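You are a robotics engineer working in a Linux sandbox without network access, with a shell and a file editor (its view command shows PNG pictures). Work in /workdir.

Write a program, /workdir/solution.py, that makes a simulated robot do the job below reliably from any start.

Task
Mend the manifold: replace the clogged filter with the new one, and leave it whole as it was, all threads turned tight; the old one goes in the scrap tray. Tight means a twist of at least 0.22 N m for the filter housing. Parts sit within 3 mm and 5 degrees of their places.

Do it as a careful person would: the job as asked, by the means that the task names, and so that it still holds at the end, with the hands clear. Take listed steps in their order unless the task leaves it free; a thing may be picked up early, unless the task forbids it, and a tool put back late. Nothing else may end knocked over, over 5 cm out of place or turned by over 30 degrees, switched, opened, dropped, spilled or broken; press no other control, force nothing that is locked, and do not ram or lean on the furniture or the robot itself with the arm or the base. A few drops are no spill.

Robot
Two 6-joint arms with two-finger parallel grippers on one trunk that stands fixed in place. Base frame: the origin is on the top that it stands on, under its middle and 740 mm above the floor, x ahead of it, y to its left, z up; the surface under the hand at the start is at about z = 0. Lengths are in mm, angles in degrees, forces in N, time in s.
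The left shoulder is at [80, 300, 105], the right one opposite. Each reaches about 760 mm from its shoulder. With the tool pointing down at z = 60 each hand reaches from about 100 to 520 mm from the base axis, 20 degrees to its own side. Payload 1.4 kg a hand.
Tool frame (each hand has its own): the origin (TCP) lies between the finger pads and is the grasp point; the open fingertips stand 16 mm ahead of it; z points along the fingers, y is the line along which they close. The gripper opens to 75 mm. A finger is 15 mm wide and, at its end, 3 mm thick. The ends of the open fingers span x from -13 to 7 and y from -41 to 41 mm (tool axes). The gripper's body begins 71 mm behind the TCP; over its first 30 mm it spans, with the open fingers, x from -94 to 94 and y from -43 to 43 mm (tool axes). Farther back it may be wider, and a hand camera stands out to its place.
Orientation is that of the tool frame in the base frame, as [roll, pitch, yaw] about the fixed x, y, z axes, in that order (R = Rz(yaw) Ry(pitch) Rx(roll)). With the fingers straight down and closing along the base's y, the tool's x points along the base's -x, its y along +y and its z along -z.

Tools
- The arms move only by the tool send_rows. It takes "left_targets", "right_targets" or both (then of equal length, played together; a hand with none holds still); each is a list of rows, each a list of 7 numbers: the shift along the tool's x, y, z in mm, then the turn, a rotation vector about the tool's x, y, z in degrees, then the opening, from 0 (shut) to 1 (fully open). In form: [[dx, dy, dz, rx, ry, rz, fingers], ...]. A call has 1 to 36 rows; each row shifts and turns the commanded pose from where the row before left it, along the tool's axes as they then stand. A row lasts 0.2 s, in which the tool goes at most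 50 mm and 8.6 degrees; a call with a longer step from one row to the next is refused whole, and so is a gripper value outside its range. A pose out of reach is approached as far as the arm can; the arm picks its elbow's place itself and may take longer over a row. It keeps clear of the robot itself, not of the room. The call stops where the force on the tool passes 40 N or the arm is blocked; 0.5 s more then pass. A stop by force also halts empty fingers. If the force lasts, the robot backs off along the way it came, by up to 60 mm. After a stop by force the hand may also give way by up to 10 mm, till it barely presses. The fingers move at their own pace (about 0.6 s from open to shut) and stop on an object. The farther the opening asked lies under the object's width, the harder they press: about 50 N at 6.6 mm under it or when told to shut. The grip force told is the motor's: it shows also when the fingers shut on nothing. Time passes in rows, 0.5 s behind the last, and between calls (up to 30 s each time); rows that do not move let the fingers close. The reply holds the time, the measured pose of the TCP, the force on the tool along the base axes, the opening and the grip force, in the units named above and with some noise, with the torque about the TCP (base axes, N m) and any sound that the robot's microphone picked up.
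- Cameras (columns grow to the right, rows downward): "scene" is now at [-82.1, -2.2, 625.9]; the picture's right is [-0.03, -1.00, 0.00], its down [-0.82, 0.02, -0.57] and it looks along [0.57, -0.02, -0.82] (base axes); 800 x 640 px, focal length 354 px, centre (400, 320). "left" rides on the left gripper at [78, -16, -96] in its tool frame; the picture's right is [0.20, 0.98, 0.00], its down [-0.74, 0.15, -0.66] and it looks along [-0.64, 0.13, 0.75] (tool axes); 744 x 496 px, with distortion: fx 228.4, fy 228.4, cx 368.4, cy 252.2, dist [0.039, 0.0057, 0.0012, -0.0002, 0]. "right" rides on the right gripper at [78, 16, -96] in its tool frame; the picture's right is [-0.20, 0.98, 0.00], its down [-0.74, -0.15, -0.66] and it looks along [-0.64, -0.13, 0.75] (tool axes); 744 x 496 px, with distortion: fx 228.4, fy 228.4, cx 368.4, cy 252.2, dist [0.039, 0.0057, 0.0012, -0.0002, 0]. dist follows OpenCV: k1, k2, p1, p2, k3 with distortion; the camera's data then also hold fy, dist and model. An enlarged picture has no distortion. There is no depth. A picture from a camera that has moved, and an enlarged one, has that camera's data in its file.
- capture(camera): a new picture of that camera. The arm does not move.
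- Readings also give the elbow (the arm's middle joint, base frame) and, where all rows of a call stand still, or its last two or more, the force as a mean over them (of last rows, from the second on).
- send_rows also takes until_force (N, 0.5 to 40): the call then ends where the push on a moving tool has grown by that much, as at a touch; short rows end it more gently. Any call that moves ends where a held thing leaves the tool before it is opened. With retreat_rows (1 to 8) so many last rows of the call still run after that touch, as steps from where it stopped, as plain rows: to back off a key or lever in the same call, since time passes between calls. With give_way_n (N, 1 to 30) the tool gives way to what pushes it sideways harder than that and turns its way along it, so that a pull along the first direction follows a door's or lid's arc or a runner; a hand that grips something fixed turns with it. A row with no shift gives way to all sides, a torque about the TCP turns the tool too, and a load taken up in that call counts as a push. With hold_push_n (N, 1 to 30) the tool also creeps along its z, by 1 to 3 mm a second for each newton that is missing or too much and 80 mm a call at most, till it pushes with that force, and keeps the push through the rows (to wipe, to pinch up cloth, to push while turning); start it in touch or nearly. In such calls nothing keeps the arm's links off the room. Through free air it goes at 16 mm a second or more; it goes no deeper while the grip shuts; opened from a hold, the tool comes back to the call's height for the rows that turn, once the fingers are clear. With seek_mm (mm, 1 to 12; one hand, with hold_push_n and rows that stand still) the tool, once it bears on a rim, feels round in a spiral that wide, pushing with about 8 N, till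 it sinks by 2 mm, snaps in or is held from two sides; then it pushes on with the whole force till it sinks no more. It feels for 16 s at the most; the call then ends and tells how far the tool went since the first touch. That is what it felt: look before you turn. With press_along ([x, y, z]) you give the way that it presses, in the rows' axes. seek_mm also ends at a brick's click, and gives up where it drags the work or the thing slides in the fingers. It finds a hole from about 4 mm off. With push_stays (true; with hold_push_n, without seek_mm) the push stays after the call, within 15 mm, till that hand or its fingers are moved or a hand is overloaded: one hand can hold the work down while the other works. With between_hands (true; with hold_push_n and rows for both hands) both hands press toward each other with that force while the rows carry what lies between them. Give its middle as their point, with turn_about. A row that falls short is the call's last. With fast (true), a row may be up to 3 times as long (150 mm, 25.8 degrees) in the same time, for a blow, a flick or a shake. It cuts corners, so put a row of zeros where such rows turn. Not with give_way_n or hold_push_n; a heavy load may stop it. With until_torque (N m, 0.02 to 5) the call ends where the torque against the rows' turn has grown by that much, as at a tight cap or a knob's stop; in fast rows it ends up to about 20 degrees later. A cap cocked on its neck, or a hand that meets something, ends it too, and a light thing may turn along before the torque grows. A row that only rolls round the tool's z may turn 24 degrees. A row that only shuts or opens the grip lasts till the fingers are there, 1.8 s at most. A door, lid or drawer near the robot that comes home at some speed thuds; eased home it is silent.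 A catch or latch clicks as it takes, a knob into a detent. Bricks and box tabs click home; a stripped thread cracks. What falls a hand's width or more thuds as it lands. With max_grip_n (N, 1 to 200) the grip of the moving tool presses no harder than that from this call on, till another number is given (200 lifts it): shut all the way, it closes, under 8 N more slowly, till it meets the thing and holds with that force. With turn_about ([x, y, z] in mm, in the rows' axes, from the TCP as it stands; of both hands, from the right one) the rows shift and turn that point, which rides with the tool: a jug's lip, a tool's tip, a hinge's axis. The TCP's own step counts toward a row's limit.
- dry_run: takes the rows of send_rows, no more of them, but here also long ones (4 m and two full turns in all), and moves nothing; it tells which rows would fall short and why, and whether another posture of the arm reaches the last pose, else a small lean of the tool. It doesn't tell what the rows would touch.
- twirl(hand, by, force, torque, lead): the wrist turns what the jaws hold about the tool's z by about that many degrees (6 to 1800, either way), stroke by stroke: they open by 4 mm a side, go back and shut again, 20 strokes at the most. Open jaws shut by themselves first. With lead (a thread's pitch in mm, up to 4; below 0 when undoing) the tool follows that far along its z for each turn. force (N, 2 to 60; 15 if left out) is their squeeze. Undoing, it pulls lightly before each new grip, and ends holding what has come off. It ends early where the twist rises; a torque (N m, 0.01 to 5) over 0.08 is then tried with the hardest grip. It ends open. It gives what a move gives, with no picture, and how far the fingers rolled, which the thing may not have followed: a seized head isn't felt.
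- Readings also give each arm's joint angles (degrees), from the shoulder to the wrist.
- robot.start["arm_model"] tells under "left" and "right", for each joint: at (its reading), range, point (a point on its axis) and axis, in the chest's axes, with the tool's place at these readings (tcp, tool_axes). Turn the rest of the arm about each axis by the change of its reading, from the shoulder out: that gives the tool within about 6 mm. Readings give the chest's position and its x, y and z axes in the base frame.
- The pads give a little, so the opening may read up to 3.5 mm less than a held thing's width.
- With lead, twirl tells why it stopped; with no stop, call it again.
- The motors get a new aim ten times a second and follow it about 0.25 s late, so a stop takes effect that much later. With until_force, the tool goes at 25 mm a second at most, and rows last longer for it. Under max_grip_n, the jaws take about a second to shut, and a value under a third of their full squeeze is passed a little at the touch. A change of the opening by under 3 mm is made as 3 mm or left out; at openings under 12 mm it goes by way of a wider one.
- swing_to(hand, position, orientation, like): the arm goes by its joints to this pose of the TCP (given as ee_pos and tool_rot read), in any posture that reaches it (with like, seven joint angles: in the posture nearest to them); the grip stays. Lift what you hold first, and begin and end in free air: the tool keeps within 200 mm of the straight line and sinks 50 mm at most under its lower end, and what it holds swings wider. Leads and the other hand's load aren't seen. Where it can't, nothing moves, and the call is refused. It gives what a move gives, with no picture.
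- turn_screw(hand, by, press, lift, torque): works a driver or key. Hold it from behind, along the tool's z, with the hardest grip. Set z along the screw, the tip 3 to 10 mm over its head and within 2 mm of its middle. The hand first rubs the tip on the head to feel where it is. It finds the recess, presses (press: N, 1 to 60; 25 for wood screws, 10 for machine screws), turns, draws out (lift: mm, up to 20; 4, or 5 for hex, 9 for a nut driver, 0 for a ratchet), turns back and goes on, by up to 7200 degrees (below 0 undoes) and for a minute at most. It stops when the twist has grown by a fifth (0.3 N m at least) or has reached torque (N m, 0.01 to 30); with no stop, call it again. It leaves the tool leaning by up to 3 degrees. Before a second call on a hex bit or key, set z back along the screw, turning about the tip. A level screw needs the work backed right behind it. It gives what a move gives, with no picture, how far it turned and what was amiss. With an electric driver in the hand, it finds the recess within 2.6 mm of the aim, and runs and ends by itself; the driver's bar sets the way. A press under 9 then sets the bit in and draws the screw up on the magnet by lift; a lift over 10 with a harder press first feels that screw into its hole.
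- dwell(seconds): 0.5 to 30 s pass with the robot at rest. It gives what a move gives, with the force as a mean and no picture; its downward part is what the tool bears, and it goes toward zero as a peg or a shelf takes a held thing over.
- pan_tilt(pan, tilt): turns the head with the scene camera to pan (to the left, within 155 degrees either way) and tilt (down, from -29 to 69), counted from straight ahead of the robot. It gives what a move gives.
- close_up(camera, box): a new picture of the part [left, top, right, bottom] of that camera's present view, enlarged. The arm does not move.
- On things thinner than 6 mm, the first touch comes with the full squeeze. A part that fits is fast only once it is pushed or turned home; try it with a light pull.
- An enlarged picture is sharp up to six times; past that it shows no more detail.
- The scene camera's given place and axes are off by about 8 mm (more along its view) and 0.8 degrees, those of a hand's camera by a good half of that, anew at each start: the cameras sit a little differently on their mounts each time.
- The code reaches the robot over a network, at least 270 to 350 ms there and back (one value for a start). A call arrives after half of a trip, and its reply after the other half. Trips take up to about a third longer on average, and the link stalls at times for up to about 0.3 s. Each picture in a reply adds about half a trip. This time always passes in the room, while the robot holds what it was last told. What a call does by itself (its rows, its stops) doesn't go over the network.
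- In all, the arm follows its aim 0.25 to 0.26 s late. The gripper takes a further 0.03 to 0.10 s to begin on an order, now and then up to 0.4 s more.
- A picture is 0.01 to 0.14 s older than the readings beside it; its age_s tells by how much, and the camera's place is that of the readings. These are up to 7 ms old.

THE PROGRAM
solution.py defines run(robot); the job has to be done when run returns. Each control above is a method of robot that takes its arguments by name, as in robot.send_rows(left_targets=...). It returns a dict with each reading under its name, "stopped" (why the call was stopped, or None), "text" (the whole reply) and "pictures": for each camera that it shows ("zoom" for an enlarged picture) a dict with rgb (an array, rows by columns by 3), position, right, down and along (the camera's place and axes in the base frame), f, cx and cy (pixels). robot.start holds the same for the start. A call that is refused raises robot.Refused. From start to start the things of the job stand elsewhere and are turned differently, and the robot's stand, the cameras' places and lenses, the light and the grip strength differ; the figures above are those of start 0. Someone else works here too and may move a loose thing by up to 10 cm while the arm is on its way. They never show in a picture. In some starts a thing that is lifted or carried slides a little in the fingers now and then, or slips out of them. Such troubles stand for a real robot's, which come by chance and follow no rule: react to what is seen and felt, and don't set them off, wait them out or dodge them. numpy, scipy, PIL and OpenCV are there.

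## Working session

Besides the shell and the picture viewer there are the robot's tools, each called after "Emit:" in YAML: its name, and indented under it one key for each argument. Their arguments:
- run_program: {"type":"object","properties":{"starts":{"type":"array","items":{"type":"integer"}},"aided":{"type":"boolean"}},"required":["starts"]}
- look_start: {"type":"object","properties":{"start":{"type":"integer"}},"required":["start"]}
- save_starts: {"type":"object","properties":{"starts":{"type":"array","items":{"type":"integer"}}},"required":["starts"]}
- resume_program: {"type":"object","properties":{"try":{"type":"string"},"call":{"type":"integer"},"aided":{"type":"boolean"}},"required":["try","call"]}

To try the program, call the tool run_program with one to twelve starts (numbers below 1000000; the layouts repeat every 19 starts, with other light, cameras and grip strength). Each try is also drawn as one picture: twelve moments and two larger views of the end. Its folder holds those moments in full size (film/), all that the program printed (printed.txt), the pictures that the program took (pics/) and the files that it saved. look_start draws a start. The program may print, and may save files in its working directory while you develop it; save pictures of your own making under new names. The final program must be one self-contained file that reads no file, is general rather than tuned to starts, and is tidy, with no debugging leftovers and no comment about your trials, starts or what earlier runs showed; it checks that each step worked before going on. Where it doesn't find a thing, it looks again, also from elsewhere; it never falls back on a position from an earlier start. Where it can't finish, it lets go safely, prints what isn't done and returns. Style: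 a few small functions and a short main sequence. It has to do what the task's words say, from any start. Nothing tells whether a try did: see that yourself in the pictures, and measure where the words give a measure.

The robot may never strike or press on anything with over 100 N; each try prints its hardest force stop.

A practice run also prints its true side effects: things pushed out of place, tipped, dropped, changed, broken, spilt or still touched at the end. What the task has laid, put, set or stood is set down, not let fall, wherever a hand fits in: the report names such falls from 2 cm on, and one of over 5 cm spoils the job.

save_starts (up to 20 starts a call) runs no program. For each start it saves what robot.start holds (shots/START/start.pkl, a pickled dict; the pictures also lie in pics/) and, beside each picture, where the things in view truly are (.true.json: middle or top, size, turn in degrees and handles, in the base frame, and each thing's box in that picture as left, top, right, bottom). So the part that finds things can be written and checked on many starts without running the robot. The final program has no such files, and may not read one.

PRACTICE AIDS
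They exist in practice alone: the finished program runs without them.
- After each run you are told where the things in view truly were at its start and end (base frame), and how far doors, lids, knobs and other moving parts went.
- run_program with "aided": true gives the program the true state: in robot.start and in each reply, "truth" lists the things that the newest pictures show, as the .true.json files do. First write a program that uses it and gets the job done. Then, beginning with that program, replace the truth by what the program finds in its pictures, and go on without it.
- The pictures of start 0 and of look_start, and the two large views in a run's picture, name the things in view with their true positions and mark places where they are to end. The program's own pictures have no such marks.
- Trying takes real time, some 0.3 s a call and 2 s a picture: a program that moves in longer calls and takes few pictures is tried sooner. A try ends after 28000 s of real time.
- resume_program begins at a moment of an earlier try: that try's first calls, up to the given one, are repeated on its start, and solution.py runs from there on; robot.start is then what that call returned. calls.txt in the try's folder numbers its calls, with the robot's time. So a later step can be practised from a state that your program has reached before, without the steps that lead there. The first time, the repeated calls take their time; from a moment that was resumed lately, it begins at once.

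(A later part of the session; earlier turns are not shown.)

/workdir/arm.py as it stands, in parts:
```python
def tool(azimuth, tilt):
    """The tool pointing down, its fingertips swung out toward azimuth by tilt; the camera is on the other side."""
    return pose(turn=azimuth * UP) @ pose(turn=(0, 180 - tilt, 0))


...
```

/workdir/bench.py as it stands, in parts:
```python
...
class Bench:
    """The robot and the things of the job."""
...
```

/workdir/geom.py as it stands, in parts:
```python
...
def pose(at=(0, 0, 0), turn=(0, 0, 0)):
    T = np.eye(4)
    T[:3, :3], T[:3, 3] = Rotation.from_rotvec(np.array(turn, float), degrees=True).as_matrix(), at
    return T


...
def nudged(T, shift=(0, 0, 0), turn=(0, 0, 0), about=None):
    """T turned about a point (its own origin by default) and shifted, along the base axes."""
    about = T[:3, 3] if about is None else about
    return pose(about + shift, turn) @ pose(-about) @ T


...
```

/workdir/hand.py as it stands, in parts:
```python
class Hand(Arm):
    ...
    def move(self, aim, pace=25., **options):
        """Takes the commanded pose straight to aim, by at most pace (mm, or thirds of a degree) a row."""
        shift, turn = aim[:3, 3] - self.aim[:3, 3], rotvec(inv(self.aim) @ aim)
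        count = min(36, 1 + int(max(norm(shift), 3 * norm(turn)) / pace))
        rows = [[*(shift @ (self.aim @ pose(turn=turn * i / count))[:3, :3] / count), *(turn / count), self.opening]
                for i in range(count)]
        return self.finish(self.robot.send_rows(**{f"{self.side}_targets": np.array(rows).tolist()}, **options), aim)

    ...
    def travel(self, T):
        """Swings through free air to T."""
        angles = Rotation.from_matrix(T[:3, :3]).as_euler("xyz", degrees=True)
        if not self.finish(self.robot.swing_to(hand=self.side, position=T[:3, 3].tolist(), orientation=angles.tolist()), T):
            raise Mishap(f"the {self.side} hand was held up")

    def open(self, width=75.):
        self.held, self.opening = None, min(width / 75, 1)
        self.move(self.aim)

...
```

```bash
cd /workdir; cat job.py main.py dev.py build.sh ov.py
```

```text
# ---------------------------------------------------------------- planning grips


def ease(hand, T, rise, width, solids):
    """Above 0 if the tool can stand at T and higher by rise, clear of solids; the larger the better."""
    y = width / 2
    hull = apply(T, [(x, k * side, z) for k in (-1, 1) for xs, side, z in (
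        ((-7, 4), y + 3, 16), ((-18, 12), y + 8, -10), ((-30, 0, 30), y + 15, -35), ((-42, 0, 42), y + 25, -58),
        ((-42, 60, 94), 35, -80), ((-42, 94), 35, -115), ((-45, 45), 45, -160), ((-45, 45), 45, -210)) for x in xs])
    room = min([hull[:, 2].min() + 15, 30] + [(hull @ normals.T + offsets).max(1).min() for normals, offsets in solids])
    if room < 3:
        return room - 100
    joints = min(hand.margin(T), hand.margin(nudged(T, rise * UP)), 30)
    return min(room, 2 * joints) - 3 + 0.02 * (room + joints) - 0.004 * norm(rotvec(T @ inv(tool(heading(T[:3, 3] - hand.base), 30))))


def grips(bench, hand, part):
    """Tool poses that can take a part where it rests, the easiest first."""
    axis = part.pose[:3, 2]
    ways = [(azimuth, 30) for azimuth in range(0, 360, 10)] if abs(axis[2]) > 0.7 else [
        (heading(axis) + end, tilt) for end in (0, 180) for tilt in (30, 15, 0)]
    floor = corners(placed(part.model, part.pose))[:, 2].min()
    solids, found = [faces(points) for points, _ in bench.solids(part)], []
    for way in ways:
        T = pose(apply(part.pose, part.hold * UP)) @ tool(*way) @ pose((2, 0, -part.bite))
        T = nudged(T, max(0, floor + 3.5 - apply(T, [(-7, 0, 16), (4, 0, 16)])[:, 2].min()) * UP)
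        found.append((ease(hand, T, 60, part.width + 26, solids), T))
    return [T for score, T in sorted(found, key=first, reverse=True) if score > 0]


def stances(hand, part, grip, goal, solids):
    """Poses at a goal (spot, leans, rise) in which a hand can leave a part with this grip, the easiest first."""
    spot, leans, rise = goal
    solids, found = [faces(points) for points, _ in solids], []
    for lean in leans:
        for azimuth in range(0, 360, 8):
            T = part.rest_at(spot, pose(turn=azimuth * UP) @ pose(turn=(0, lean, 0)))
            found.append((ease(hand, T @ inv(grip), rise, part.width + 16, solids), T))
    return [T for score, T in sorted(found, key=first, reverse=True) if score > 0]


def plan(bench, hands, part, goal, solids):
    """A hand, a grip and an end pose that take a part to a goal in one go, or None."""
    for hand in hands:
        for G in grips(bench, hand, part)[:6]:
            for T in stances(hand, part, squared(inv(G) @ part.pose), goal, solids)[:1]:
                return hand, G, T


# ---------------------------------------------------------------- taking and leaving parts


def close_in(bench, hand, part, G):
    """Brings the open fingers round a part by sight, to the pose G that was planned for it. Gives the pose reached."""
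    mounted = part in bench.manifold.stack
    thing = bench.manifold if mounted else part
    relative, T = inv(thing.pose) @ G, nudged(thing.pose, hand.offset * mounted)
    over = corners(placed(part.model, part.pose))[:, 2].max() + 48 - G[2, 3]
    bench.go_over(hand, nudged(T @ relative, over * UP))
    hand.open(part.width + 30)
    for rise, doubt in ((over, 35), (over - 26, 12), (0, 6)):
        hand.reach(nudged(T @ relative, rise * UP), within=4 if rise else 1.5)
        T = hand.see(thing, T, doubt)
    hand.reach(T @ relative)
    if mounted:
        hand.offset = apply(T, 130 * UP) - apply(thing.pose, 130 * UP)
    hand.grip = squared(inv(hand.pose) @ T @ inv(thing.pose) @ part.pose)
    return T @ relative


def lift(bench, hand):
    """Lifts the gripped part straight up, till it is clear of the manifold if it sat on it."""
    part, start = hand.held, hand.pose
    height = part.stops[0] - part.seat if part in bench.manifold.stack else 35
    for rise in np.linspace(0, height, 2 + int(height / 40))[1:]:
        hand.reach(nudged(start, rise * UP), within=3, pace=12)
    bench.manifold.carry(other for other in bench.manifold.stack if other is not part)
    hand.see_held()


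def set_down(bench, hand, T):
    """Sets the held part down at the pose T, by touch, and lets go."""
    part, G = hand.held, T @ inv(hand.grip)
    bench.go_over(hand, nudged(G, 60 * UP))
    hand.reach(nudged(G, 50 * UP), within=3)
    hand.shift(-26 * UP)
    hand.touch_down(60)
    part.pose = hand.pose @ hand.grip
    hand.open(part.width + 24)
    hand.shift(45 * UP)


def line_up(bench, hand, M, relative, height, doubt):
    """Brings the held part onto the manifold's axis at a height, by sight. Gives the manifold's pose as seen."""
    part = hand.held
    for _ in range(5):
        ends = apply(M, [(-35, -35, 50), (35, 35, 50), (0, 0, height)])
        view = hand.view(np.r_[ends, apply(hand.pose @ hand.grip, corners(part.model))], doubt + 5)
        hand.see_held(view)
        covers = hand.covers() + placed(cover(part.model), hand.pose @ hand.grip)
        quality, M = fit(view, bench.manifold.model, [M], doubt, covers=covers)
        if quality < SURE:
            raise Mishap("the manifold is not where it was")
        G = M @ pose(height * UP) @ relative @ inv(hand.grip)
        error = inv(G @ hand.grip) @ hand.pose @ hand.grip
        if norm(error[:2, 3]) < 1 and abs(error[2, 3]) < 2.5 and norm(error[:2, 2]) < 0.025:
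            break
        hand.reach(G, within=0.7)
        doubt = 5
    return M


def mount(bench, hand, T):
    """Puts the held part on its seat, to stand as in T."""
    part, manifold = hand.held, bench.manifold
    M, relative = nudged(manifold.pose, hand.offset), pose(turn=rotvec(inv(manifold.pose) @ T))
    height, doubt = part.stops[0] + (0 if hand.offset.any() else 25), 30
    bench.go_over(hand, nudged(T @ inv(hand.grip), hand.offset + (height - part.seat) * UP))
    for height in part.stops:
        if doubt < 30:
            hand.reach(nudged(hand.pose, (height - (inv(M) @ hand.pose @ hand.grip)[2, 3]) * UP), pace=10)
        M, doubt = line_up(bench, hand, M, relative, height, doubt), 5
    hand.shift((part.seat - height - 2) * UP, pace=6)
    hand.touch_down(24)
    manifold.carry(manifold.stack + [part])
    part.pose = manifold.seat(part)
    hand.open(part.width + 30)
    return M


# ---------------------------------------------------------------- the thread

STROKE, PITCH = 90, 1.5


def stroke_poses(G, rise):
    """The tool at the clockwise and the counterclockwise end of a stroke."""
    return [nudged(G, rise * UP, k * STROKE / 2 * UP) for k in (-1, 1)]


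def unscrew(bench, hand, G):
    for count in range(28):
        start, _ = stroke_poses(G, min(count * STROKE / 360 * PITCH, 6))
        hand.open()
        hand.reach(start, within=3, pace=24)
        hand.shut_on(bench.housing)
        hand.move(nudged(hand.aim, turn=STROKE * UP), pace=24)
        if count >= 13:
            before = hand.pose[2, 3]
            hand.shift(16 * UP, pace=8)
            if hand.pose[2, 3] - before > 8:
                hand.shift(12 * UP)
                hand.reach(nudged(G, (hand.pose - G)[2, 3] * UP), within=3, pace=24)
                return
            hand.shift(-16 * UP)
    raise Stuck("the housing does not come off")


def tighten(bench, hand, G):
    snug = False
    for count in range(28):
        _, start = stroke_poses(G, max(6 - count * STROKE / 360 * PITCH, 0))
        hand.open()
        hand.reach(start, within=3, pace=24)
        hand.shut_on(bench.housing)
        end = nudged(hand.aim, turn=-STROKE * UP)
        if not snug and hand.move(end, pace=24, until_torque=0.22) and hand.twist < 0.25:
            continue
        while rotvec(hand.aim @ inv(end))[2] > 2:
            hand.move(nudged(hand.aim, turn=-3 * UP))
            if hand.twist > 0.6:
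                hand.move(nudged(hand.aim, turn=3 * UP))
                return
        snug = hand.twist > 0.2
    raise Stuck("the housing does not get tight")

# ---------------------------------------------------------------- the job


def take(bench, hands, part, goal, solids):
    if part in bench.manifold.stack:
        part.pose = bench.manifold.seat(part)
    found = plan(bench, hands, part, goal, solids)
    if not found:
        raise Stuck(f"the {part.name} cannot be taken from where it is")
    hand, G, T = found
    G = close_in(bench, hand, part, G)
    if part is bench.housing and part in bench.manifold.stack:
        unscrew(bench, hand, G)
    else:
        hand.shut_on(part)
    lift(bench, hand)
    return hand, T


def set_aside(bench, hand, part):
    hand, T = take(bench, [hand], part, (bench.free_spot(part, hand), (0,), 60), bench.solids(part))
    set_down(bench, hand, T)


def scrap(bench, hand, part):
    hand, T = take(bench, [hand], part, (bench.tray.pose[:3, 3] + 4 * UP, (70, -70), 60), bench.solids(part, bench.tray))
    set_down(bench, hand, T)


def put_on(bench, hand, part):
    goal = bench.manifold.seat(part)[:3, 3], (0,), part.stops[0] - part.seat + 10
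    solids = bench.solids(part, bench.manifold) + placed(BODY, bench.manifold.pose)
    hand, T = take(bench, [hand], part, goal, solids)
    mount(bench, hand, T)
    if part is bench.housing:
        tighten(bench, hand, nudged(hand.pose, -6 * UP))
        hand.open()
    hand.shift(60 * UP)


def run(robot):
    bench = Bench(robot)
    left, right = bench.hands
    for hand in bench.hands:
        hand.calibrate()
        bench.go_over(hand, hand.home)
        hand.calibrate()
    for thing in (bench.manifold, bench.tray, bench.new):
        bench.find(thing)
    set_aside(bench, left, bench.housing)
    set_aside(bench, right, bench.stopper)
    scrap(bench, left, bench.old)
    put_on(bench, right, bench.new)
    put_on(bench, right, bench.stopper)
    put_on(bench, left, bench.housing)
    bench.go_over(left, left.home)


# ================================================================ development wrapper (not in the final file)
import pickle as _pk, traceback as _tb, inspect as _in
np.set_printoptions(precision=1, suppress=True, linewidth=220)
_F = open('log.txt', 'w'); _N = [0, 0.]; _TR = {}; _FITS = []
_NAMES = {'manifold': 'sprayer manifold', 'housing': 'filter housing', 'stopper': 'filter stopper', 'old filter': 'clogged filter'}
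def LOG(*a): print(f'[{_N[0]:3d} {_N[1]:5.1f}]', *a, file=_F, flush=True)
def _who(): return '/'.join(f.function for f in _in.stack()[::-1] if f.filename == __file__ and not f.function.startswith(('_', '<')) and f.function not in ('run', 'finish', 'call'))
class _Robot:
    def __init__(s, r): s.r, s.start, s.Refused = r, r.start, r.Refused
    def __getattr__(s, name):
        def call(**kw):
            _N[0] += 1
            r = getattr(s.r, name)(**kw); _N[1] = r.get('time', _N[1])
            if 'truth' in r and r['pictures']:
                t = {x['name']: x for x in r['truth']}; _TR.update(t)
                LOG('   T', ' '.join(f"{k.split()[0][:3]}{k.split()[1][:3]}{[int(c) for c in x['centre']]}y{x['yaw']:.0f}t{x.get('tilt', 0)}" for k, x in t.items() if 'centre' in x and 'leaf' not in k and 'board' not in k).replace(', ', ','))
            return r
        return call
_finish = Hand.finish
def _fin(s, r, aim):
    s.read(r); known = ('left_', 'right_', 'time', 'chest', 'head', 'right joints', 'left joints')
    extra = [l for l in r['text'].split('\n') if l and not l.startswith(known)]
    LOG(_who(), s.side[0], s.pose[:3, 3], 'e', (s.pose - aim)[:3, 3], rotvec(s.pose @ inv(aim)), 'F', np.array(r[s.side + '_force']), 'M', r[s.side + '_moment'], 'w', s.width, r['stopped'] or '', extra or '')
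    return _finish(s, r, aim)
Hand.finish = _fin
_fit = fit; _D = [0]
def fit(view, model, guesses, doubt, lean=5., covers=()):
    _D[0] += 1
    try: q, T = _fit(view, model, guesses, doubt, lean, covers)
    finally: _D[0] -= 1
    if _D[0] == 0:
        c = middle(model); c = np.array([0, 0, 130.]) if len(model) > 9 else c
        LOG('   fit', _who(), f'q={q:.2f} d={doubt}', apply(T, c), 'moved', apply(T, c) - apply(guesses[0], c), 'axis', T[:3, 2] * 57.3)
        im = view.rgb.astype(np.uint8)[..., ::-1].copy(); tag = f'{_N[0]:03d}_{len(_FITS):03d}'
        if not _FITS or _FITS[-1][0] != _N[0]: cv2.imwrite(f'v{_N[0]:03d}.jpg', im, [cv2.IMWRITE_JPEG_QUALITY, 96])
        _FITS.append((_N[0], _who(), {k: v for k, v in vars(view).items() if k not in ('rgb', 'smooth')}, model, guesses, doubt, lean, list(covers), q, T))
    return q, T
_run = run
def run(robot):
    try: _run(_Robot(robot))
    except Exception as e: LOG(_tb.format_exc()); print('EXC', repr(e), 'at call', _N)
    finally: _pk.dump(_FITS, open('fits.pkl', 'wb'))
#!/bin/bash
cd /workdir
P="head.py geom.py shapes.py models.py vision.py things.py arm.py hand.py bench.py job.py main.py"
if [ "$1" = final ]; then cat $P > solution.py; else cat $P dev.py $2 > solution.py; fi
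python3 -m py_compile solution.py && wc -l solution.py
# usage: ov.py RUN cols scale call...   overlays of the fits made on those calls' pictures
import sys
from off import *
def fits(run):
    d=glob.glob(f'/workdir/runs/{int(run.split("_")[0]):03d}_start{run.split("_")[1] if "_" in run else "*"}')[0]; out=[]
    for n,who,vv,model,guesses,doubt,lean,covers,q,T in pickle.load(open(d+'/fits.pkl','rb')):
        v=View.__new__(View); v.__dict__.update(vv); v.smooth={}; v.file=f'{d}/v{n:03d}.jpg'
        out.append(dict(n=n,who=who,v=v,model=model,guesses=guesses,doubt=doubt,lean=lean,covers=covers,q=q,T=T))
    return out
def pic(f): f['v'].rgb=cv2.imread(f['v'].file)[...,::-1].astype(np.float32); return f['v']
if __name__=='__main__':
    F=fits(sys.argv[1]); ims=[]
    for n in [int(a) for a in sys.argv[4:]] or sorted({f['n'] for f in F}):
        im=None; txt=f'{n}'
        for f in F:
            if f['n']==n: im=draw(pic(f),placed(f['model'],f['T'])+f['covers'],im,sp=7); txt+=f" {f['who'].split('/')[-2]} {f['q']:.2f}"
        if im is not None: im=cv2.resize(im,(744,744*im.shape[0]//im.shape[1]))[:520].copy(); cv2.putText(im,txt,(5,28),0,.9,(255,255,0),2); ims.append(im)
    sheet(ims,int(sys.argv[2]),s=float(sys.argv[3]))
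```

```bash
cd /workdir; ls runs | tail -3; cut -c1-260 runs/015_start13/log.txt | sed -n '1,45p'
```

```text
013_start8
014_start5
015_start13
[  1   0.0]    T sprman[327,-41,61]y-66t0 newfil[362,-258,44]y-49t0 filhou[327,-41,104]y-66t0 scrtra[340,256,15]y-79t0
[  1   0.0]    fit calibrate/fit q=0.98 d=18 [409.9 293.7 106.1] moved [ 2.5 -1.  -1. ] axis [ -0.9  -0.6 -57.3]
[  2   2.1] go_over/travel l [242.5 383.5 160.9] e [ 1.1 -1.1  0.9] [-0.2  0.1  0.1] F [ 1.6 -0.2  1.5] M [-0.04, 0.04, 0.01] w 74.9  
[  3   2.1]    T sprman[327,-41,61]y-66t0 newfil[362,-258,44]y-49t0 filhou[327,-41,104]y-66t0 scrtra[340,256,15]y-79t0
[  3   2.1]    fit calibrate/fit q=0.74 d=18 [253.4 388.1 157. ] moved [0.4 0.1 0.1] axis [  8.8   4.  -56.5]
[  4   2.1]    T sprman[327,-41,61]y-66t0 newfil[362,-258,44]y-49t0 filhou[327,-41,104]y-66t0 scrtra[340,256,15]y-79t0
[  4   2.1]    fit calibrate/fit q=0.96 d=18 [ 405.  -290.3  116.1] moved [-2.3  4.6  3. ] axis [ -1.8   0.6 -57.3]
[  5   5.0] go_over/travel r [ 241.9 -383.6  160.8] e [0.5 0.8 0.8] [-0.   0.4  0.6] F [ 1.3 -0.8  1.9] M [-0.04, 0.0, 0.01] w 74.9  
[  6   5.0]    T sprman[327,-41,61]y-66t0 newfil[362,-258,44]y-49t0 filhou[327,-41,104]y-66t0 scrtra[340,256,15]y-79t0
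[  6   5.0]    fit calibrate/fit q=0.97 d=18 [ 251.7 -388.3  156.3] moved [-0.   0.  -0.1] axis [  8.8  -4.  -56.5]
[  7   5.0]    T sprman[327,-41,61]y-66t0 newfil[362,-258,44]y-49t0 filhou[327,-41,104]y-66t0 scrtra[340,256,15]y-79t0
[  8   5.0]    T sprman[327,-41,61]y-66t0 newfil[362,-258,44]y-49t0 filhou[327,-41,104]y-66t0 scrtra[340,256,15]y-79t0
[  8   5.0]    fit find/fit q=0.70 d=42 [318.8 -51.9 132.3] moved [30.8 44.1  3.3] axis [ 0.6 -0.2 57.3]
[  9   5.0]    T sprman[327,-41,61]y-66t0 newfil[362,-258,44]y-49t0 filhou[327,-41,104]y-66t0 scrtra[340,256,15]y-79t0
[ 10   5.0]    T sprman[327,-41,61]y-66t0 newfil[362,-258,44]y-49t0 filhou[327,-41,104]y-66t0 scrtra[340,256,15]y-79t0
[ 10   5.0]    fit find/fit q=0.88 d=42 [330.8 248.2  17. ] moved [-1.2 -3.8  2.5] axis [ 2.6 -0.1 57.2]
[ 11   5.0]    T sprman[327,-41,61]y-66t0 newfil[362,-258,44]y-49t0 filhou[327,-41,104]y-66t0 scrtra[340,256,15]y-79t0
[ 12   5.0]    T sprman[327,-41,61]y-66t0 newfil[362,-258,44]y-49t0 filhou[327,-41,104]y-66t0 scrtra[340,256,15]y-79t0
[ 12   5.0]    fit find/fit q=0.98 d=42 [ 354.7 -271.5   43.5] moved [-41.3  28.5   8.5] axis [ 0.9 -0.4 57.3]
[ 13  13.7] set_aside/take/close_in/go_over/shift/move l [242.4 383.8 194.9] e [ 1.  -0.8 -2.4] [-0.1 -0.  -0.1] F [-0.8  0.  -2.1] M [0.03, -0.05, 0.05] w 74.9  
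[ 14  15.6] set_aside/take/close_in/go_over/travel l [315.6 -47.7 209.5] e [-1.6  2.7  1.2] [-0.1  0.1 -0. ] F [-0.2  1.5 -0.9] M [0.0, 0.05, -0.05] w 74.9  
[ 15  16.7] set_aside/take/close_in/go_over/move l [315.7 -49.2 209.8] e [-1.5  1.2  3.5] [-0.3  0.  -0.2] F [-0.7  0.1 -0.1] M [0.01, 0.01, -0.02] w 74.9  
[ 16  17.7] set_aside/take/close_in/open/move l [315.8 -49.2 209.7] e [-1.4  1.2  3.4] [-0.3  0.  -0.2] F [-0.9 -0.1  0.5] M [0.04, 0.01, 0.0] w 74.9  
[ 17  17.7]    T sprman[327,-41,61]y-66t0 newfil[362,-258,44]y-49t0 filhou[327,-41,104]y-66t0 scrtra[340,256,15]y-79t0
[ 17  17.7]    fit set_aside/take/close_in/see/fit q=0.64 d=35 [327.9 -45.8 132.6] moved [9.6 6.  0.3] axis [ 1.4  2.4 57.2]
[ 18  20.9] set_aside/take/close_in/reach/move l [327.1 -49.  173. ] e [-0.6 -2.  -4.5] [1.1 0.5 0.2] F [ 0.1  0.3 -0.6] M [0.04, -0.04, 0.02] w 74.9  
[ 19  21.9] set_aside/take/close_in/reach/move l [326.5 -44.8 181. ] e [-0.7 -2.1 -4.1] [1.1 0.2 0.2] F [ 1. -1. -1.] M [0.03, -0.05, 0.06] w 74.9  
[ 20  21.9]    T sprman[327,-41,61]y-66t0 newfil[362,-258,44]y-49t0 filhou[327,-41,104]y-66t0 scrtra[340,256,15]y-79t0
[ 20  21.9]    fit set_aside/take/close_in/see/fit q=0.61 d=12 [328.5 -44.7 133.6] moved [0.5 1.1 0.9] axis [ 1.5  2.4 57.2]
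[ 21  24.1] set_aside/take/close_in/reach/move l [327.4 -44.9 127.1] e [-0.5 -2.5 -4. ] [ 1.   0.2 -0.1] F [ 1.8 -1.9  1.9] M [0.06, 0.04, 0.02] w 74.9  
[ 22  24.1]    T sprman[327,-41,61]y-66t0 newfil[362,-258,44]y-49t0 filhou[327,-41,104]y-66t0 scrtra[340,256,15]y-79t0
[ 22  24.1]    fit set_aside/take/close_in/see/fit q=0.61 d=6 [329.2 -43.2 134.3] moved [0.8 1.5 0.7] axis [ 1.6  2.3 57.2]
[ 23  25.9] set_aside/take/close_in/reach/move l [329.1 -43.2 128.5] e [ 0.7 -2.6 -3.4] [ 0.7  0.2 -0.3] F [ 1.7 -2.5 -0.1] M [0.0, 0.0, -0.01] w 74.9  
[ 24  26.9] set_aside/take/close_in/reach/move l [327.4 -41.5 127. ] e [ 0.2 -1.9 -3.7] [ 0.4  0.4 -0.3] F [ 1.  -3.1  0.1] M [0.04, -0.03, 0.03] w 74.9  
[ 25  28.0] set_aside/take/unscrew/open/move l [327.4 -41.4 126.9] e [ 0.2 -1.8 -3.8] [ 0.4  0.4 -0.3] F [ 0.5 -2.5  1. ] M [0.02, 0.0, 0.02] w 74.9  
[ 26  30.0] set_aside/take/unscrew/reach/move l [326.  -41.  132.3] e [-1.8 -0.6  1.2] [-0.1 -0.6  0.3] F [-2.9  3.3 -1.6] M [0.0, -0.03, 0.04] w 74.9  
[ 27  31.1] set_aside/take/unscrew/reach/move l [328.8 -42.9 128.1] e [-0.9 -1.3  2. ] [ 0.  -0.7  0.1] F [-0.6  0.6 -0.8] M [0.01, -0.05, 0.03] w 74.9  
[ 28  33.6] set_aside/take/unscrew/shut_on/move l [326.6 -42.7 128.1] e [-3.1 -1.1  2. ] [ 0.1 -0.1  0.1] F [-2.1  0.6  0.5] M [0.04, -0.08, 0.1] w 48.8  
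[ 29  36.9] set_aside/take/unscrew/move l [329.2 -43.5 128. ] e [-0.5 -1.9  1.9] [-0.5 -0.2 -1.1] F [-0.8  3.3 -0.4] M [0.24, -0.12, -0.08] w 48.2  
[ 30  38.1] set_aside/take/unscrew/open/move l [329.2 -43.8 128.2] e [-0.5 -2.2  2.1] [-0.8 -0.2 -0.8] F [-0.3  0.5 -0.2] M [-0.02, 0.01, -0.07] w 74.9  
[ 31  41.4] set_aside/take/unscrew/reach/move l [326.5 -40.1 127.2] e [-1.9 -0.1  1.7] [ 0.  -0.8  0.3] F [-2.3  1.6 -1. ] M [-0.01, -0.03, 0.03] w 74.9  
[ 32  43.8] set_aside/take/unscrew/shut_on/move l [326.4 -40.7 126.6] e [-2.  -0.7  1.1] [ 0.  -0.2 -0. ] F [-2.9  1.6 -0.4] M [-0.1, -0.26, 0.08] w 49.2  
[ 33  47.0] set_aside/take/unscrew/move l [327.4 -42.3 126.5] e [-1.  -2.3  1. ] [-0.9  0.1 -1.3] F [-2.4  2.4 -0.3] M [0.01, -0.16, -0.06] w 49.2  
[ 34  48.3] set_aside/take/unscrew/open/move l [327.7 -42.1 126.9] e [-0.7 -2.1  1.4] [-0.7 -0.2 -1.1] F [-0.7  1.6  0.9] M [-0.05, 0.02, -0.04] w 74.9  
[ 35  51.5] set_aside/take/unscrew/reach/move l [327.3 -39.3 128.6] e [-1.3  0.8  1.9] [-0.  -0.6 -0. ] F [-3.7  1.2 -1.6] M [0.01, 0.0, 0.02] w 74.9  
```

```bash
cd /workdir; cut -c1-240 runs/015_start13/log.txt | tail -95
```

```text
[ 77 154.5] set_aside/take/unscrew/reach/move l [328.5 -40.1 132. ] e [-0.8 -0.2  2.6] [-0.1 -0.8  0. ] F [ 0.3 -0.5 -0.6] M [0.0, -0.02, 0.07] w 74.9  
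[ 78 156.8] set_aside/take/unscrew/shut_on/move l [326.7 -39.3 131.4] e [-2.6  0.6  2. ] [-0.1 -0.1 -0.3] F [-2.1  1.   0.1] M [0.05, 0.11, 0.02] w 49.2  
[ 79 160.1] set_aside/take/unscrew/move l [326.  -42.3 131.3] e [-3.3 -2.4  1.9] [-1.   0.6 -1.4] F [-1.7  2.6 -0.4] M [0.1, 0.06, -0.04] w 49.2  
[ 80 161.3] set_aside/take/unscrew/open/move l [327.  -41.3 131.7] e [-2.3 -1.4  2.3] [-0.8  0.2 -1.3] F [-0.9  2.2 -0.6] M [-0.05, 0.01, -0.04] w 74.9  
[ 81 164.6] set_aside/take/unscrew/reach/move l [329.4 -40.8 132.5] e [-0.8 -0.   2.7] [-0.  -0.8  0.1] F [-2.3  1.5 -2. ] M [-0.01, -0.04, 0.03] w 74.9  
[ 82 167.0] set_aside/take/unscrew/shut_on/move l [326.4 -40.7 132. ] e [-3.8  0.1  2.2] [ 0.   0.2 -0.4] F [-0.9  1.2  0.4] M [-0.03, 0.11, -0.05] w 48.8  
[ 83 170.2] set_aside/take/unscrew/move l [326.5 -43.1 131.9] e [-3.7 -2.3  2.1] [-1.   0.5 -1.1] F [-2.5  1.8 -0.3] M [0.12, 0.03, -0.05] w 48.8  
[ 84 171.7] set_aside/take/unscrew/shift/move l [327.2 -42.6 133.3] e [ -3.   -1.8 -12.5] [ 0.3  1.6 -0.4] F [-1.3  2.9 -7.2] M [-0.42, -0.14, -0.09] w 48.8  
[ 85 172.7] set_aside/take/unscrew/shift/move l [327.3 -42.8 132.9] e [-2.9 -2.   3.1] [-0.1  1.3 -0.4] F [ 1.1 -4.1  4.1] M [0.31, 0.16, 0.08] w 48.8  
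[ 86 174.0] set_aside/take/unscrew/open/move l [328.5 -43.4 132. ] e [-1.7 -2.6  2.2] [-0.   0.8 -0.4] F [ 1.1 -1.9  1.3] M [0.01, 0.05, -0.03] w 74.9  
[ 87 177.2] set_aside/take/unscrew/reach/move l [327.6 -39.4 133.5] e [-2.   0.2  3.1] [-0.  -0.6 -0.1] F [-1.8  1.6 -1.3] M [0.0, -0.03, 0.07] w 74.9  
[ 88 179.1] set_aside/take/unscrew/shut_on/move l [326.7 -39.  133.6] e [-2.9  0.6  3.2] [-0.  -0.4 -0.1] F [-2.8  2.6  1. ] M [-0.11, -0.43, 0.08] w 49.2  
[ 89 182.4] set_aside/take/unscrew/move l [326.  -41.7 133.4] e [-3.6 -2.1  3. ] [-0.8 -0.1 -1.8] F [-1.1  1.   0.1] M [0.34, -0.08, -0.05] w 49.2  
[ 90 183.8] set_aside/take/unscrew/shift/move l [326.4 -41.8 134.4] e [ -3.2  -2.2 -12. ] [ 0.3  1.4 -0.3] F [-0.6  3.3 -7.1] M [-0.53, -0.09, -0.03] w 48.8  
[ 91 184.9] set_aside/take/unscrew/shift/move l [326.5 -41.6 134.1] e [-3.1 -2.   3.7] [-0.2  0.7 -1.2] F [ 0.8 -4.8  4.5] M [0.58, 0.06, 0.04] w 48.8  
[ 92 186.1] set_aside/take/unscrew/open/move l [326.4 -41.7 133.9] e [-3.2 -2.1  3.5] [-0.2  0.7 -1. ] F [ 0.6 -1.9  1.1] M [0.03, 0.04, -0.01] w 74.9  
[ 93 189.4] set_aside/take/unscrew/reach/move l [329.9 -40.8 133.3] e [-1.2 -0.7  3.9] [-0.1 -0.5 -0. ] F [-3.2  2.6 -1.3] M [0.0, -0.05, 0.05] w 74.9  
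[ 94 191.2] set_aside/take/unscrew/shut_on/move l [326.8 -39.9 133.2] e [-4.3  0.2  3.8] [-0.   0.3 -0.3] F [-2.4  1.1  0.1] M [-0.02, 0.01, 0.01] w 49.2  
[ 95 194.6] set_aside/take/unscrew/move l [326.7 -42.5 133.2] e [-4.4 -2.4  3.8] [-1.1  0.6 -1.5] F [-2.3  2.3  0.1] M [0.19, 0.06, -0.05] w 49.2  
[ 96 196.0] set_aside/take/unscrew/shift/move l [327.2 -42.3 134.1] e [ -3.9  -2.2 -11.3] [ 0.1  1.5 -1. ] F [-0.7  2.8 -7.3] M [-0.32, -0.09, -0.1] w 48.8  
[ 97 197.1] set_aside/take/unscrew/shift/move l [326.7 -42.9 134. ] e [-4.4 -2.8  4.6] [-0.   1.4 -0.9] F [ 1.1 -2.   6. ] M [0.22, 0.21, -0.04] w 48.8  
[ 98 198.3] set_aside/take/unscrew/open/move l [327.8 -42.1 130.7] e [-3.3 -2.   1.3] [ 0.1  0.9 -0.7] F [ 0.1 -0.5  1.9] M [0.01, 0.05, -0.05] w 74.9  
[ 99 201.5] set_aside/take/unscrew/reach/move l [329.8 -40.  136.1] e [-1.5  0.1  4.1] [-0.2 -0.5  0.1] F [-2.7  1.5 -2. ] M [0.03, -0.06, 0.04] w 74.9  
[100 202.6] set_aside/take/unscrew/reach/move l [328.6 -42.  131.8] e [-0.8  0.3  2.7] [-0.4 -0.3  0.2] F [0.3 0.9 1.1] M [-0.01, 0.04, -0.02] w 74.9  
[101 205.1] set_aside/take/unscrew/shut_on/move l [326.2 -40.4 131.8] e [-3.2  1.9  2.7] [0.2 0.7 0. ] F [-0.6  0.9  1. ] M [-0.09, -0.23, 0.1] w 49.5  
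[102 208.4] set_aside/take/unscrew/move l [326.4 -42.3 130.8] e [-3.   0.   1.7] [-0.7  0.7 -0.9] F [-0.7  1.4 -0.7] M [-0.06, 0.06, -0.04] w 48.8  
[103 209.9] set_aside/take/unscrew/shift/move l [325.3 -39.5 140.1] e [-4.1  2.8 -5. ] [ 0.4  1.5 -0.8] F [-2.   3.  -3.8] M [-0.07, 0.01, -0.06] w 48.8  
[104 211.0] set_aside/take/unscrew/shift/move l [325.9 -40.7 152.8] e [-3.5  1.6 -4.3] [ 0.2  1.4 -0.8] F [-1.4  2.7 -3.2] M [-0.06, 0.0, -0.06] w 48.8  
[105 213.1] set_aside/take/unscrew/reach/move l [327.2 -41.5 145.5] e [ -4.2   2.3 -11.6] [ 2.2  1.9 -0.1] F [ 0.2 -1.4 -1.7] M [0.0, -0.03, 0.0] w 48.8  
[106 214.2] set_aside/take/unscrew/reach/move l [328.6 -43.  151.5] e [ -3.5   1.5 -12.9] [2.3 1.8 0.4] F [ 0.2 -0.6 -3.1] M [0.04, -0.05, -0.02] w 48.8  
[107 215.9] set_aside/take/lift/reach/move l [329.5 -41.9 196.4] e [-2.6  2.6 -4. ] [1.1 0.6 0.1] F [-2.8  2.8 -4.7] M [-0.05, -0.04, 0.04] w 48.8  
[108 216.9] set_aside/take/lift/reach/move l [329.4 -42.6 188.4] e [-1.8  3.  -3.1] [ 1.1  0.4 -0.2] F [ 0.4 -0.6 -1. ] M [0.02, -0.02, 0.04] w 48.8  
[109 218.3] set_aside/take/lift/reach/move l [327.9 -42.4 222.6] e [-2.5  3.6 -4. ] [ 1.3  0.6 -0.3] F [-3.1  2.9 -5.9] M [-0.03, -0.01, 0.0] w 48.8  
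[110 220.0] set_aside/take/lift/reach/move l [329.6 -43.8 261. ] e [-1.5  2.8 -2.5] [ 1.4  0.6 -0.4] F [-2.3  3.8 -5.7] M [-0.04, -0.06, 0.01] w 48.8  
[111 220.0]    T sprman[327,-41,61]y-66t0 newfil[362,-258,44]y-49t0 filsto[327,-41,138]y-66t0 filhou[331,-44,240]y-47t1 scrtra[340,256,15]y-79t0
[111 220.0]    fit set_aside/take/lift/see_held/fit q=0.60 d=5 [332.  -46.2 244. ] moved [ 1.  -0.8  2. ] axis [ 1.9  1.5 57.2]
[112 222.2] set_aside/set_down/go_over/travel l [262.4  96.9 242.8] e [-2.8  1.9 -7.3] [1.7 1.9 0.3] F [-0.5 -1.9 -0.1] M [0.07, 0.03, 0.06] w 48.8  
[113 224.1] set_aside/set_down/go_over/move l [260.9  98.9 125.3] e [-4.3  3.9 -3.4] [1.7 1.5 0. ] F [ 1.5 -0.6 -0.5] M [0.04, 0.02, 0.04] w 48.8  
[114 225.1] set_aside/set_down/reach/move l [264.4  95.2 117.3] e [-5.1  4.2 -4.9] [1.7 1.7 0.2] F [ 1.8 -0.8 -0.6] M [0.01, 0.06, 0.0] w 48.8  
[115 226.4] set_aside/set_down/shift/move l [263.9  96.9  91.1] e [-5.6  5.9 -5.1] [1.4 1.4 0.3] F [-0.8 -1.8 -0.8] M [0.04, 0.06, 0.02] w 48.8  
[116 227.4] set_aside/set_down/touch_down/shift/move l [263.5  96.7  87.9] e [-6.   5.7 -4.3] [1.4 1.4 0.3] F [ 1.3 -0.7 -0.3] M [0.01, 0.01, 0.0] w 48.8  
[117 228.4] set_aside/set_down/touch_down/shift/move l [264.3  96.   84.9] e [-5.2  5.  -3.3] [1.1 1.2 0.3] F [ 0.   0.2 -0.8] M [0.03, 0.01, -0.01] w 48.8  
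[118 229.5] set_aside/set_down/touch_down/shift/move l [264.2  96.3  81.4] e [-5.3  5.3 -2.8] [1.1 1.2 0.3] F [-1.1  0.  -1.4] M [0.05, -0.02, 0.0] w 48.8  
[119 230.6] set_aside/set_down/touch_down/shift/move l [264.8  96.   76.6] e [-4.7  5.  -3.6] [1.1 1.2 0.3] F [ 0.1 -0.4 -1.4] M [0.03, 0.04, 0.0] w 48.8  
[120 231.6] set_aside/set_down/touch_down/shift/move l [264.7  96.2  74.2] e [-4.8  5.2 -2. ] [1.1 1.1 0.2] F [-0.3  0.4 -1.4] M [0.03, 0.04, 0.04] w 48.8  
[121 232.8] set_aside/set_down/touch_down/shift/move l [265.8  95.1  71.8] e [-3.7  4.1 -0.4] [1.  0.9 0.3] F [-1.  -0.2 -0.1] M [0.06, 0.06, 0.03] w 48.8  
[122 233.8] set_aside/set_down/touch_down/shift/move l [266.   94.4  71.5] e [-3.5  3.4  3.3] [0.8 0.8 0.2] F [-1.4  0.9  3.5] M [0.07, 0.1, -0.01] w 48.5  
[123 234.9] set_aside/set_down/touch_down/shift/move l [266.   94.5  71.6] e [-3.5  3.5  0.4] [0.8 0.8 0.2] F [-1.1 -0.2  2.7] M [0.04, 0.14, 0.02] w 48.5  
[124 236.2] set_aside/set_down/open/move l [268.3  91.7  71.8] e [-1.2  0.7  0.6] [0.2 0.1 0.1] F [-0.3  0.1  0.5] M [0.04, 0.01, 0.01] w 73.6  
[125 237.6] set_aside/set_down/shift/move l [268.5  91.1 110.6] e [-1.   0.1 -5.6] [ 0.6  0.4 -0. ] F [-0.6 -0.8 -1.4] M [-0.02, -0.03, -0.03] w 73.6  
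[126 239.9] set_aside/take/close_in/go_over/go_over/shift/move l [271.3  91.8 203.2] e [ 1.8  0.8 -2.7] [-0.  -0.1  0.2] F [-2.2  0.9 -2.2] M [0.0, -0.05, 0.03] w 73.6  
[127 241.8] set_aside/take/close_in/go_over/go_over/travel l [242.8 385.3 192.9] e [ 1.4  0.7 -2.4] [-0.  -0.2 -0.4] F [-0.1 -0.6  0.4] M [0.0, 0.03, -0.02] w 73.6  
[128 243.0] set_aside/take/close_in/go_over/go_over/move l [243.2 385.5 161.7] e [1.8 0.9 1.7] [-0.1  0.3 -0.4] F [1.2 0.2 0.6] M [0.03, 0.03, -0.04] w 73.6  
[129 244.3] set_aside/take/close_in/go_over/shift/move r [ 240.3 -384.1  192.1] e [-1.1  0.3 -2.7] [-0.1 -0.   0.2] F [-1.3  0.5 -2.7] M [0.0, -0.02, 0.02] w 74.9  
[130 246.1] set_aside/take/close_in/go_over/travel r [311.7 -58.  200.1] e [-1.8 -2.2 -0.2] [-0.1  0.3  0.2] F [-2.2 -1.9 -2.5] M [0.02, 0.0, 0.07] w 74.9  
[131 247.2] set_aside/take/close_in/go_over/move r [312.2 -57.4 200.4] e [-1.3 -1.6  2.1] [0.1 0.2 0.3] F [ 0.5 -0.2  1.3] M [-0.02, 0.05, 0.01] w 74.9  
[132 248.4] set_aside/take/close_in/open/move r [312.3 -57.5 200.4] e [-1.2 -1.7  2.1] [0.1 0.2 0.1] F [ 0.  -0.9  0.3] M [-0.04, 0.04, 0.02] w 57.1  
[133 248.4]    T sprman[327,-41,61]y-66t0 newfil[362,-258,44]y-49t0 filsto[327,-41,138]y-66t0 filhou[270,98,52]y-46t0 clofil[327,-41,101]y-66t0 scrtra[340,256,15]y-79t0
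[133 248.4]    fit set_aside/take/close_in/see/fit q=0.70 d=35 [334.7 -33.7 132.9] moved [16.4 18.1  0.6] axis [-1.9  0.9 57.3]
[134 251.6] set_aside/take/close_in/reach/move r [330.4 -35.5 175.7] e [0.  0.2 4.3] [ 1.  -0.1 -0.2] F [1.9 0.7 2. ] M [0.0, 0.06, -0.03] w 57.1  
[135 251.6]    T sprman[327,-41,61]y-66t0 newfil[362,-258,44]y-49t0 filsto[327,-41,138]y-66t0 filhou[270,98,52]y-46t0 clofil[327,-41,101]y-66t0 scrtra[340,256,15]y-79t0
[135 251.6]    fit set_aside/take/close_in/see/fit q=0.70 d=12 [334.8 -33.9 133.5] moved [ 0.  -0.2  0.6] axis [-1.9  1.  57.3]
[136 253.4] set_aside/take/close_in/reach/move r [331.1 -36.8 157.5] e [1.9 0.9 4.1] [ 0.9 -0.2 -0.4] F [2.1 0.7 2. ] M [-0.01, 0.01, 0.04] w 57.1  
[137 254.4] set_aside/take/close_in/reach/move r [330.2 -37.4 156.4] e [2.7 1.3 3.3] [ 0.7 -0.1 -0.5] F [ 0.5 -0.9 -1.2] M [0.02, 0.0, -0.02] w 57.1  
[138 254.4]    T sprman[327,-41,61]y-66t0 newfil[362,-258,44]y-49t0 filsto[327,-41,138]y-66t0 filhou[270,98,52]y-46t0 clofil[327,-41,101]y-66t0 scrtra[340,256,15]y-79t0
[138 254.4]    fit set_aside/take/close_in/see/fit q=0.68 d=6 [333.8 -33.7 133. ] moved [-0.9  0.3 -0.6] axis [-1.9  0.9 57.3]
[139 256.2] set_aside/take/close_in/reach/move r [329.4 -37.8 153.9] e [4.1 0.7 0.2] [ 0.1  0.1 -0.3] F [1.6 1.9 1.4] M [-0.03, 0.01, 0.01] w 57.1  
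[140 257.3] set_aside/take/close_in/reach/move r [327.9 -38.2 153.2] e [ 3.5  0.  -3.2] [-0.3  0.2 -0.2] F [ 1.4 -0.2 -0.1] M [0.0, 0.0, -0.02] w 57.1  
[141 258.3] set_aside/take/close_in/reach/move r [326.8 -37.8 152.7] e [ 1.8 -0.2 -7.2] [-0.8  0.5 -0.1] F [ 0.8  0.  -0.8] M [-0.01, -0.02, -0.02] w 57.1  
[142 262.0] set_aside/take/shut_on/move r [326.2 -37.4 154.7] e [ 1.2  0.2 -5.2] [-0.6  0.4 -0.1] F [ 0.1 -0.5  0.5] M [-0.02, -0.01, 0.02] w 25.7  
[143 263.2] set_aside/take/lift/reach/move r [325.4 -38.3 179.4] e [ 0.4 -0.7 -3.5] [-0.4  0.2 -0.1] F [-1.8 -1.8 -2.7] M [0.03, -0.04, -0.05] w 25.7  
[144 263.2]    T sprman[327,-41,61]y-66t0 newfil[362,-258,44]y-49t0 filsto[326,-42,163]y-66t0 filhou[270,98,52]y-46t0 clofil[326,-41,126]y-66t0 scrtra[340,256,15]y-79t0
[144 263.2]    fit set_aside/take/lift/see_held/fit q=0.54 d=5 [334.5 -32.2 164.9] moved [ 1.7  2.3 -2.1] axis [-2.4 -0.4 57.2]
[145 264.9] set_aside/set_down/go_over/shift/move r [324.9 -38.2 197.2] e [-0.1 -0.6  0. ] [-0.1 -0.1  0. ] F [-0.9 -2.2 -3.1] M [0.01, -0.03, 0.0] w 25.7  
[146 266.3] set_aside/set_down/go_over/travel r [ 199.2 -140.1  195.7] e [ 2.6 -1.   2.3] [-0.2 -0.4 -0.4] F [1.1 0.8 1. ] M [-0.01, 0.06, -0.01] w 25.7  
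[147 268.1] set_aside/set_down/go_over/move r [ 195.8 -138.6   88.1] e [-0.8  0.5  2.9] [-0.2 -0.1 -0.2] F [1.4 0.4 1.9] M [-0.05, -0.03, 0.0] w 25.4  
[148 269.2] set_aside/set_down/reach/move r [ 202.9 -130.2   86.5] e [ 5.6  9.5 14.2] [ 2.4 -2.4 -0.3] F [ 0.2 -0.6  7.7] M [-0.05, -0.01, -0.01] w 25.4  
[149 270.2] set_aside/set_down/reach/move r [ 202.9 -131.    85.7] e [11.9 17.6 24.7] [ 5.  -4.6 -0.4] F [-1.7 -1.4 11.7] M [-0.02, 0.01, -0.03] w 25.7  ["right hand out of reach, approached as far as the arm can: row 1 (row 1: the arm woul
[149 270.2] Traceback (most recent call last):
  File "solution.py", line 878, in run
    try: _run(_Robot(robot))
         ~~~~^^^^^^^^^^^^^^^
  File "solution.py", line 831, in run
    set_aside(bench, right, bench.stopper)
    ~~~~~~~~~^^^^^^^^^^^^^^^^^^^^^^^^^^^^^
  File "solution.py", line 802, in set_aside
    set_down(bench, hand, T)
    ~~~~~~~~^^^^^^^^^^^^^^^^
  File "solution.py", line 689, in set_down
    hand.reach(nudged(G, 50 * UP), within=3)
    ~~~~~~~~~~^^^^^^^^^^^^^^^^^^^^^^^^^^^^^^
  File "solution.py", line 445, in reach
    raise Mishap(f"the {self.side} hand was held up")
<run_path>.Mishap: the right hand was held up
```

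```bash
cd /workdir; python3 ov.py 15 2 0.9 133 135 138 144; grep -n "out of reach" runs/015_start13/log.txt | cut -c200-900; cat off.py
```

```text
ar as the arm can: row 1 (row 1: the arm would meet the robot's body; short by 7.0 mm and 2.0 degrees)"]
# offline helpers
import pickle,json,glob,os
for f in ('head','geom','shapes','models','vision','things','arm','hand','bench','job'):
    if os.path.exists(f'/workdir/{f}.py'): exec(open(f'/workdir/{f}.py').read())
np.set_printoptions(precision=2,suppress=True,linewidth=200)
from PIL import Image
def load(f):
    d=json.load(open(f.replace('.png','.json')))
    d={k:(np.array(v) if isinstance(v,list) else v) for k,v in d.items()}; d['rgb']=np.array(Image.open(f).convert('RGB')); return d
def draw(view,solids,img=None,col=(0,255,0),k=1,sp=5):
    img=cv2.resize(view.rgb.astype(np.uint8),None,fx=k,fy=k,interpolation=cv2.INTER_CUBIC) if img is None else img
    s,n,t=outline(view,solids,sp)
    for u in view.project(s): cv2.circle(img,tuple(int(round(c*16)) for c in (u+.5)*k-.5),12,col,-1,cv2.LINE_AA,4)
    return img
def sheet(ims,c,name='/workdir/tmp/a.jpg',s=1):
    ims=[cv2.resize(i,None,fx=s,fy=s,interpolation=cv2.INTER_AREA) for i in ims]
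    w=max(i.shape[1] for i in ims);h=max(i.shape[0] for i in ims)
    W=np.zeros((h*((len(ims)+c-1)//c),w*c,3),np.uint8)
    for k,i in enumerate(ims): W[(k//c)*h:(k//c)*h+i.shape[0],(k%c)*w:(k%c)*w+i.shape[1]]=i
    Image.fromarray(W).save(name,quality=90)
def toolpose(p,R):
    T=np.eye(4);T[:3,:3]=R;T[:3,3]=p;return T
def tilt(T): return np.degrees(np.arccos(np.clip(T[2,2],-1,1)))
def tune(make,p0,sig,items,rounds=5,reach=4,lean=5):
    """fit shape parameters; items = [view, T, covers, kwargs]"""
    p=np.array(p0,float)
    for rd in range(rounds):
        Js=[];rs=[]
        for it in items:
            v=it[0]; q,it[1]=fit(v,make(p,**it[3]),[it[1]],doubt=4,lean=lean,covers=it[2]); T=it[1]
            sol=placed(make(p,**it[3]),T)
            sp,n,t=outline(v,sol+list(it[2]),4)
            tg,off,w=edges(v,sp,n,t,reach); w=w/np.sqrt(1+(off/1.5)**2)
            # which solid a spot belongs to, through support functions
            def sup(sol): 
                return np.stack([(v.project(P)@n.T).max(0) for P,_ in sol],1)
            S0=sup(sol); own=np.abs(S0-(v.project(sp)*n).sum(1)[:,None]).argmin(1); ix=np.arange(len(sp))
            J=[]
            for i in range(len(p)):
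                d=p.copy(); d[i]+=.2
                s2=placed(make(d,**it[3]),T)
                col=np.zeros(len(sp))
                for j,((P0,_),(P1,_)) in enumerate(zip(sol,s2)):
                    mk=own==j
                    if not mk.any() or np.allclose(P0,P1): continue
                    U0,U1=v.project(P0),v.project(P1); h=U0@n[mk].T; near=h>h.max(0)-.05
                    D=np.linalg.norm(P0[:,None]-sp[mk][None],axis=2); W=near/(D+1e-3); W/=W.sum(0)
                    col[mk]=(W*((U1-U0)@n[mk].T)).sum(0)/.2
                J.append(col)
            Jp=np.stack([((v.project(apply(nudged(np.eye(4),e[:3],e[3:],T[:3,3]),sp))-v.project(sp))*n).sum(1)/.1 for e in np.eye(6)*.1],1)*w[:,None]
            J=np.array(J).T*w[:,None]; r=off*w
            Q=np.linalg.solve(Jp.T@Jp+np.diag([1e-2]*3+[4/lean**2]*3),Jp.T)
            Js.append(J-Jp@(Q@J)); rs.append(r-Jp@(Q@r))
        J=np.vstack(Js);r=np.concatenate(rs); L=np.diag(3/np.array(sig,float))**2
        p+=np.linalg.solve(J.T@J+L,J.T@r-L@(p-p0))
        print(rd,p,'rms',r.std().round(3))
    return p
```

View /workdir/tmp/a.jpg

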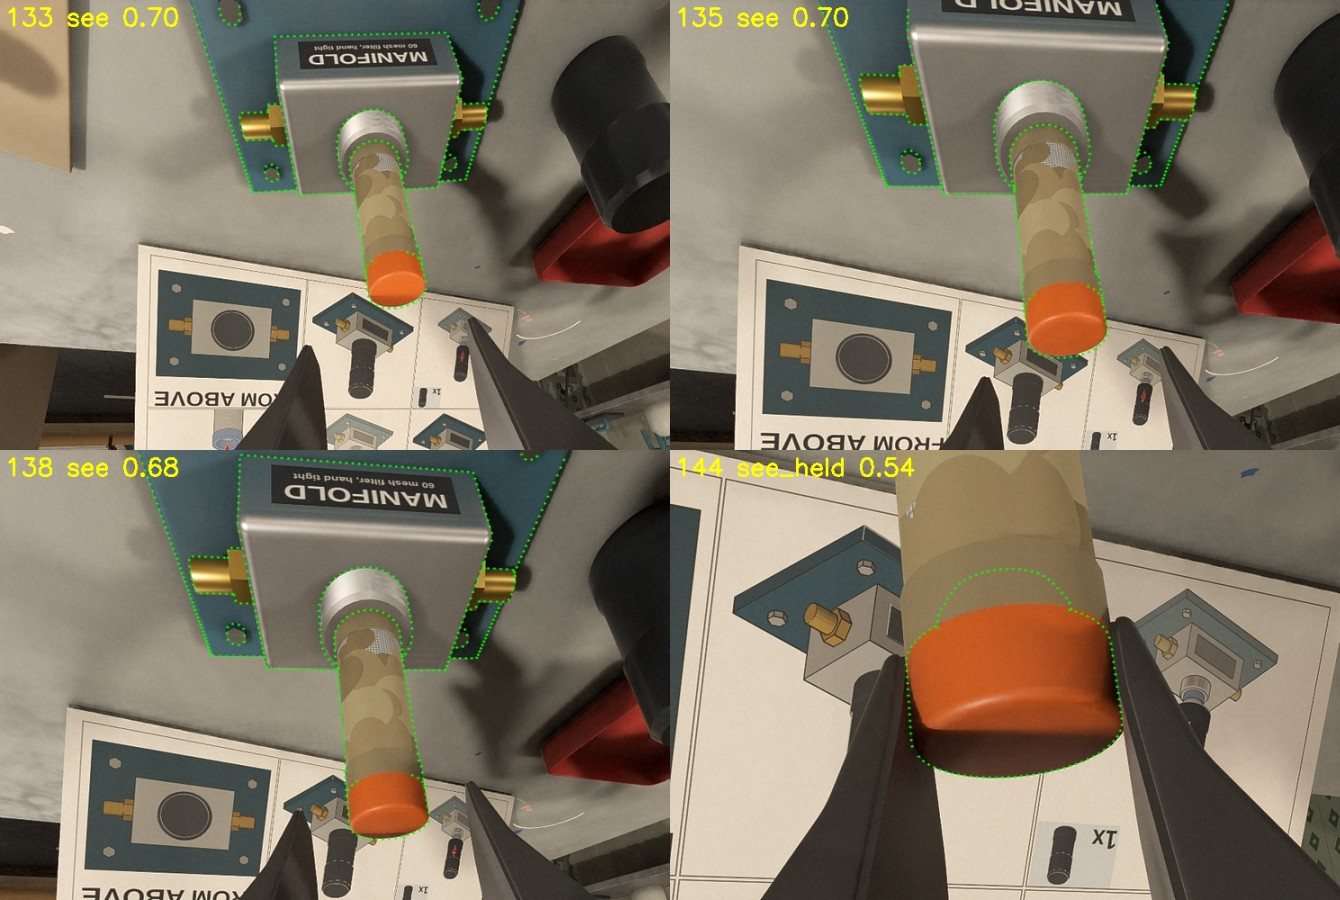

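```bash
cd /workdir; cat > e6.py <<'EOF'

def run(robot):
    rng = np.random.default_rng(1); D = []
    bench = Bench(robot)
    for hand in bench.hands:
        k = np.sign(hand.base[1])
        for P in (pose((330, 200 * k, 200)) @ tool(-30 * k, 30), pose((420, 150*k, 180)) @ tool(-10 * k, 30)):
            hand.travel(P)
            for i in range(16):
                a = rng.choice([2, 4, 8])
                before = hand.pose, hand.aim
                hand.move(nudged(P, rng.normal(size=3) * a * 0.7, rng.normal(size=3) * a * 0.2))
                D.append((hand.side, *before, hand.pose, hand.aim))
        hand.travel(hand.home)
    import pickle
    pickle.dump((D, {k: v for k, v in robot.start.items() if k not in ('pictures', 'truth')}), open('fr.pkl', 'wb'))
EOF
cat head.py geom.py shapes.py models.py vision.py things.py arm.py hand.py bench.py job.py e6.py > solution.py
```

```text
(no output)
```

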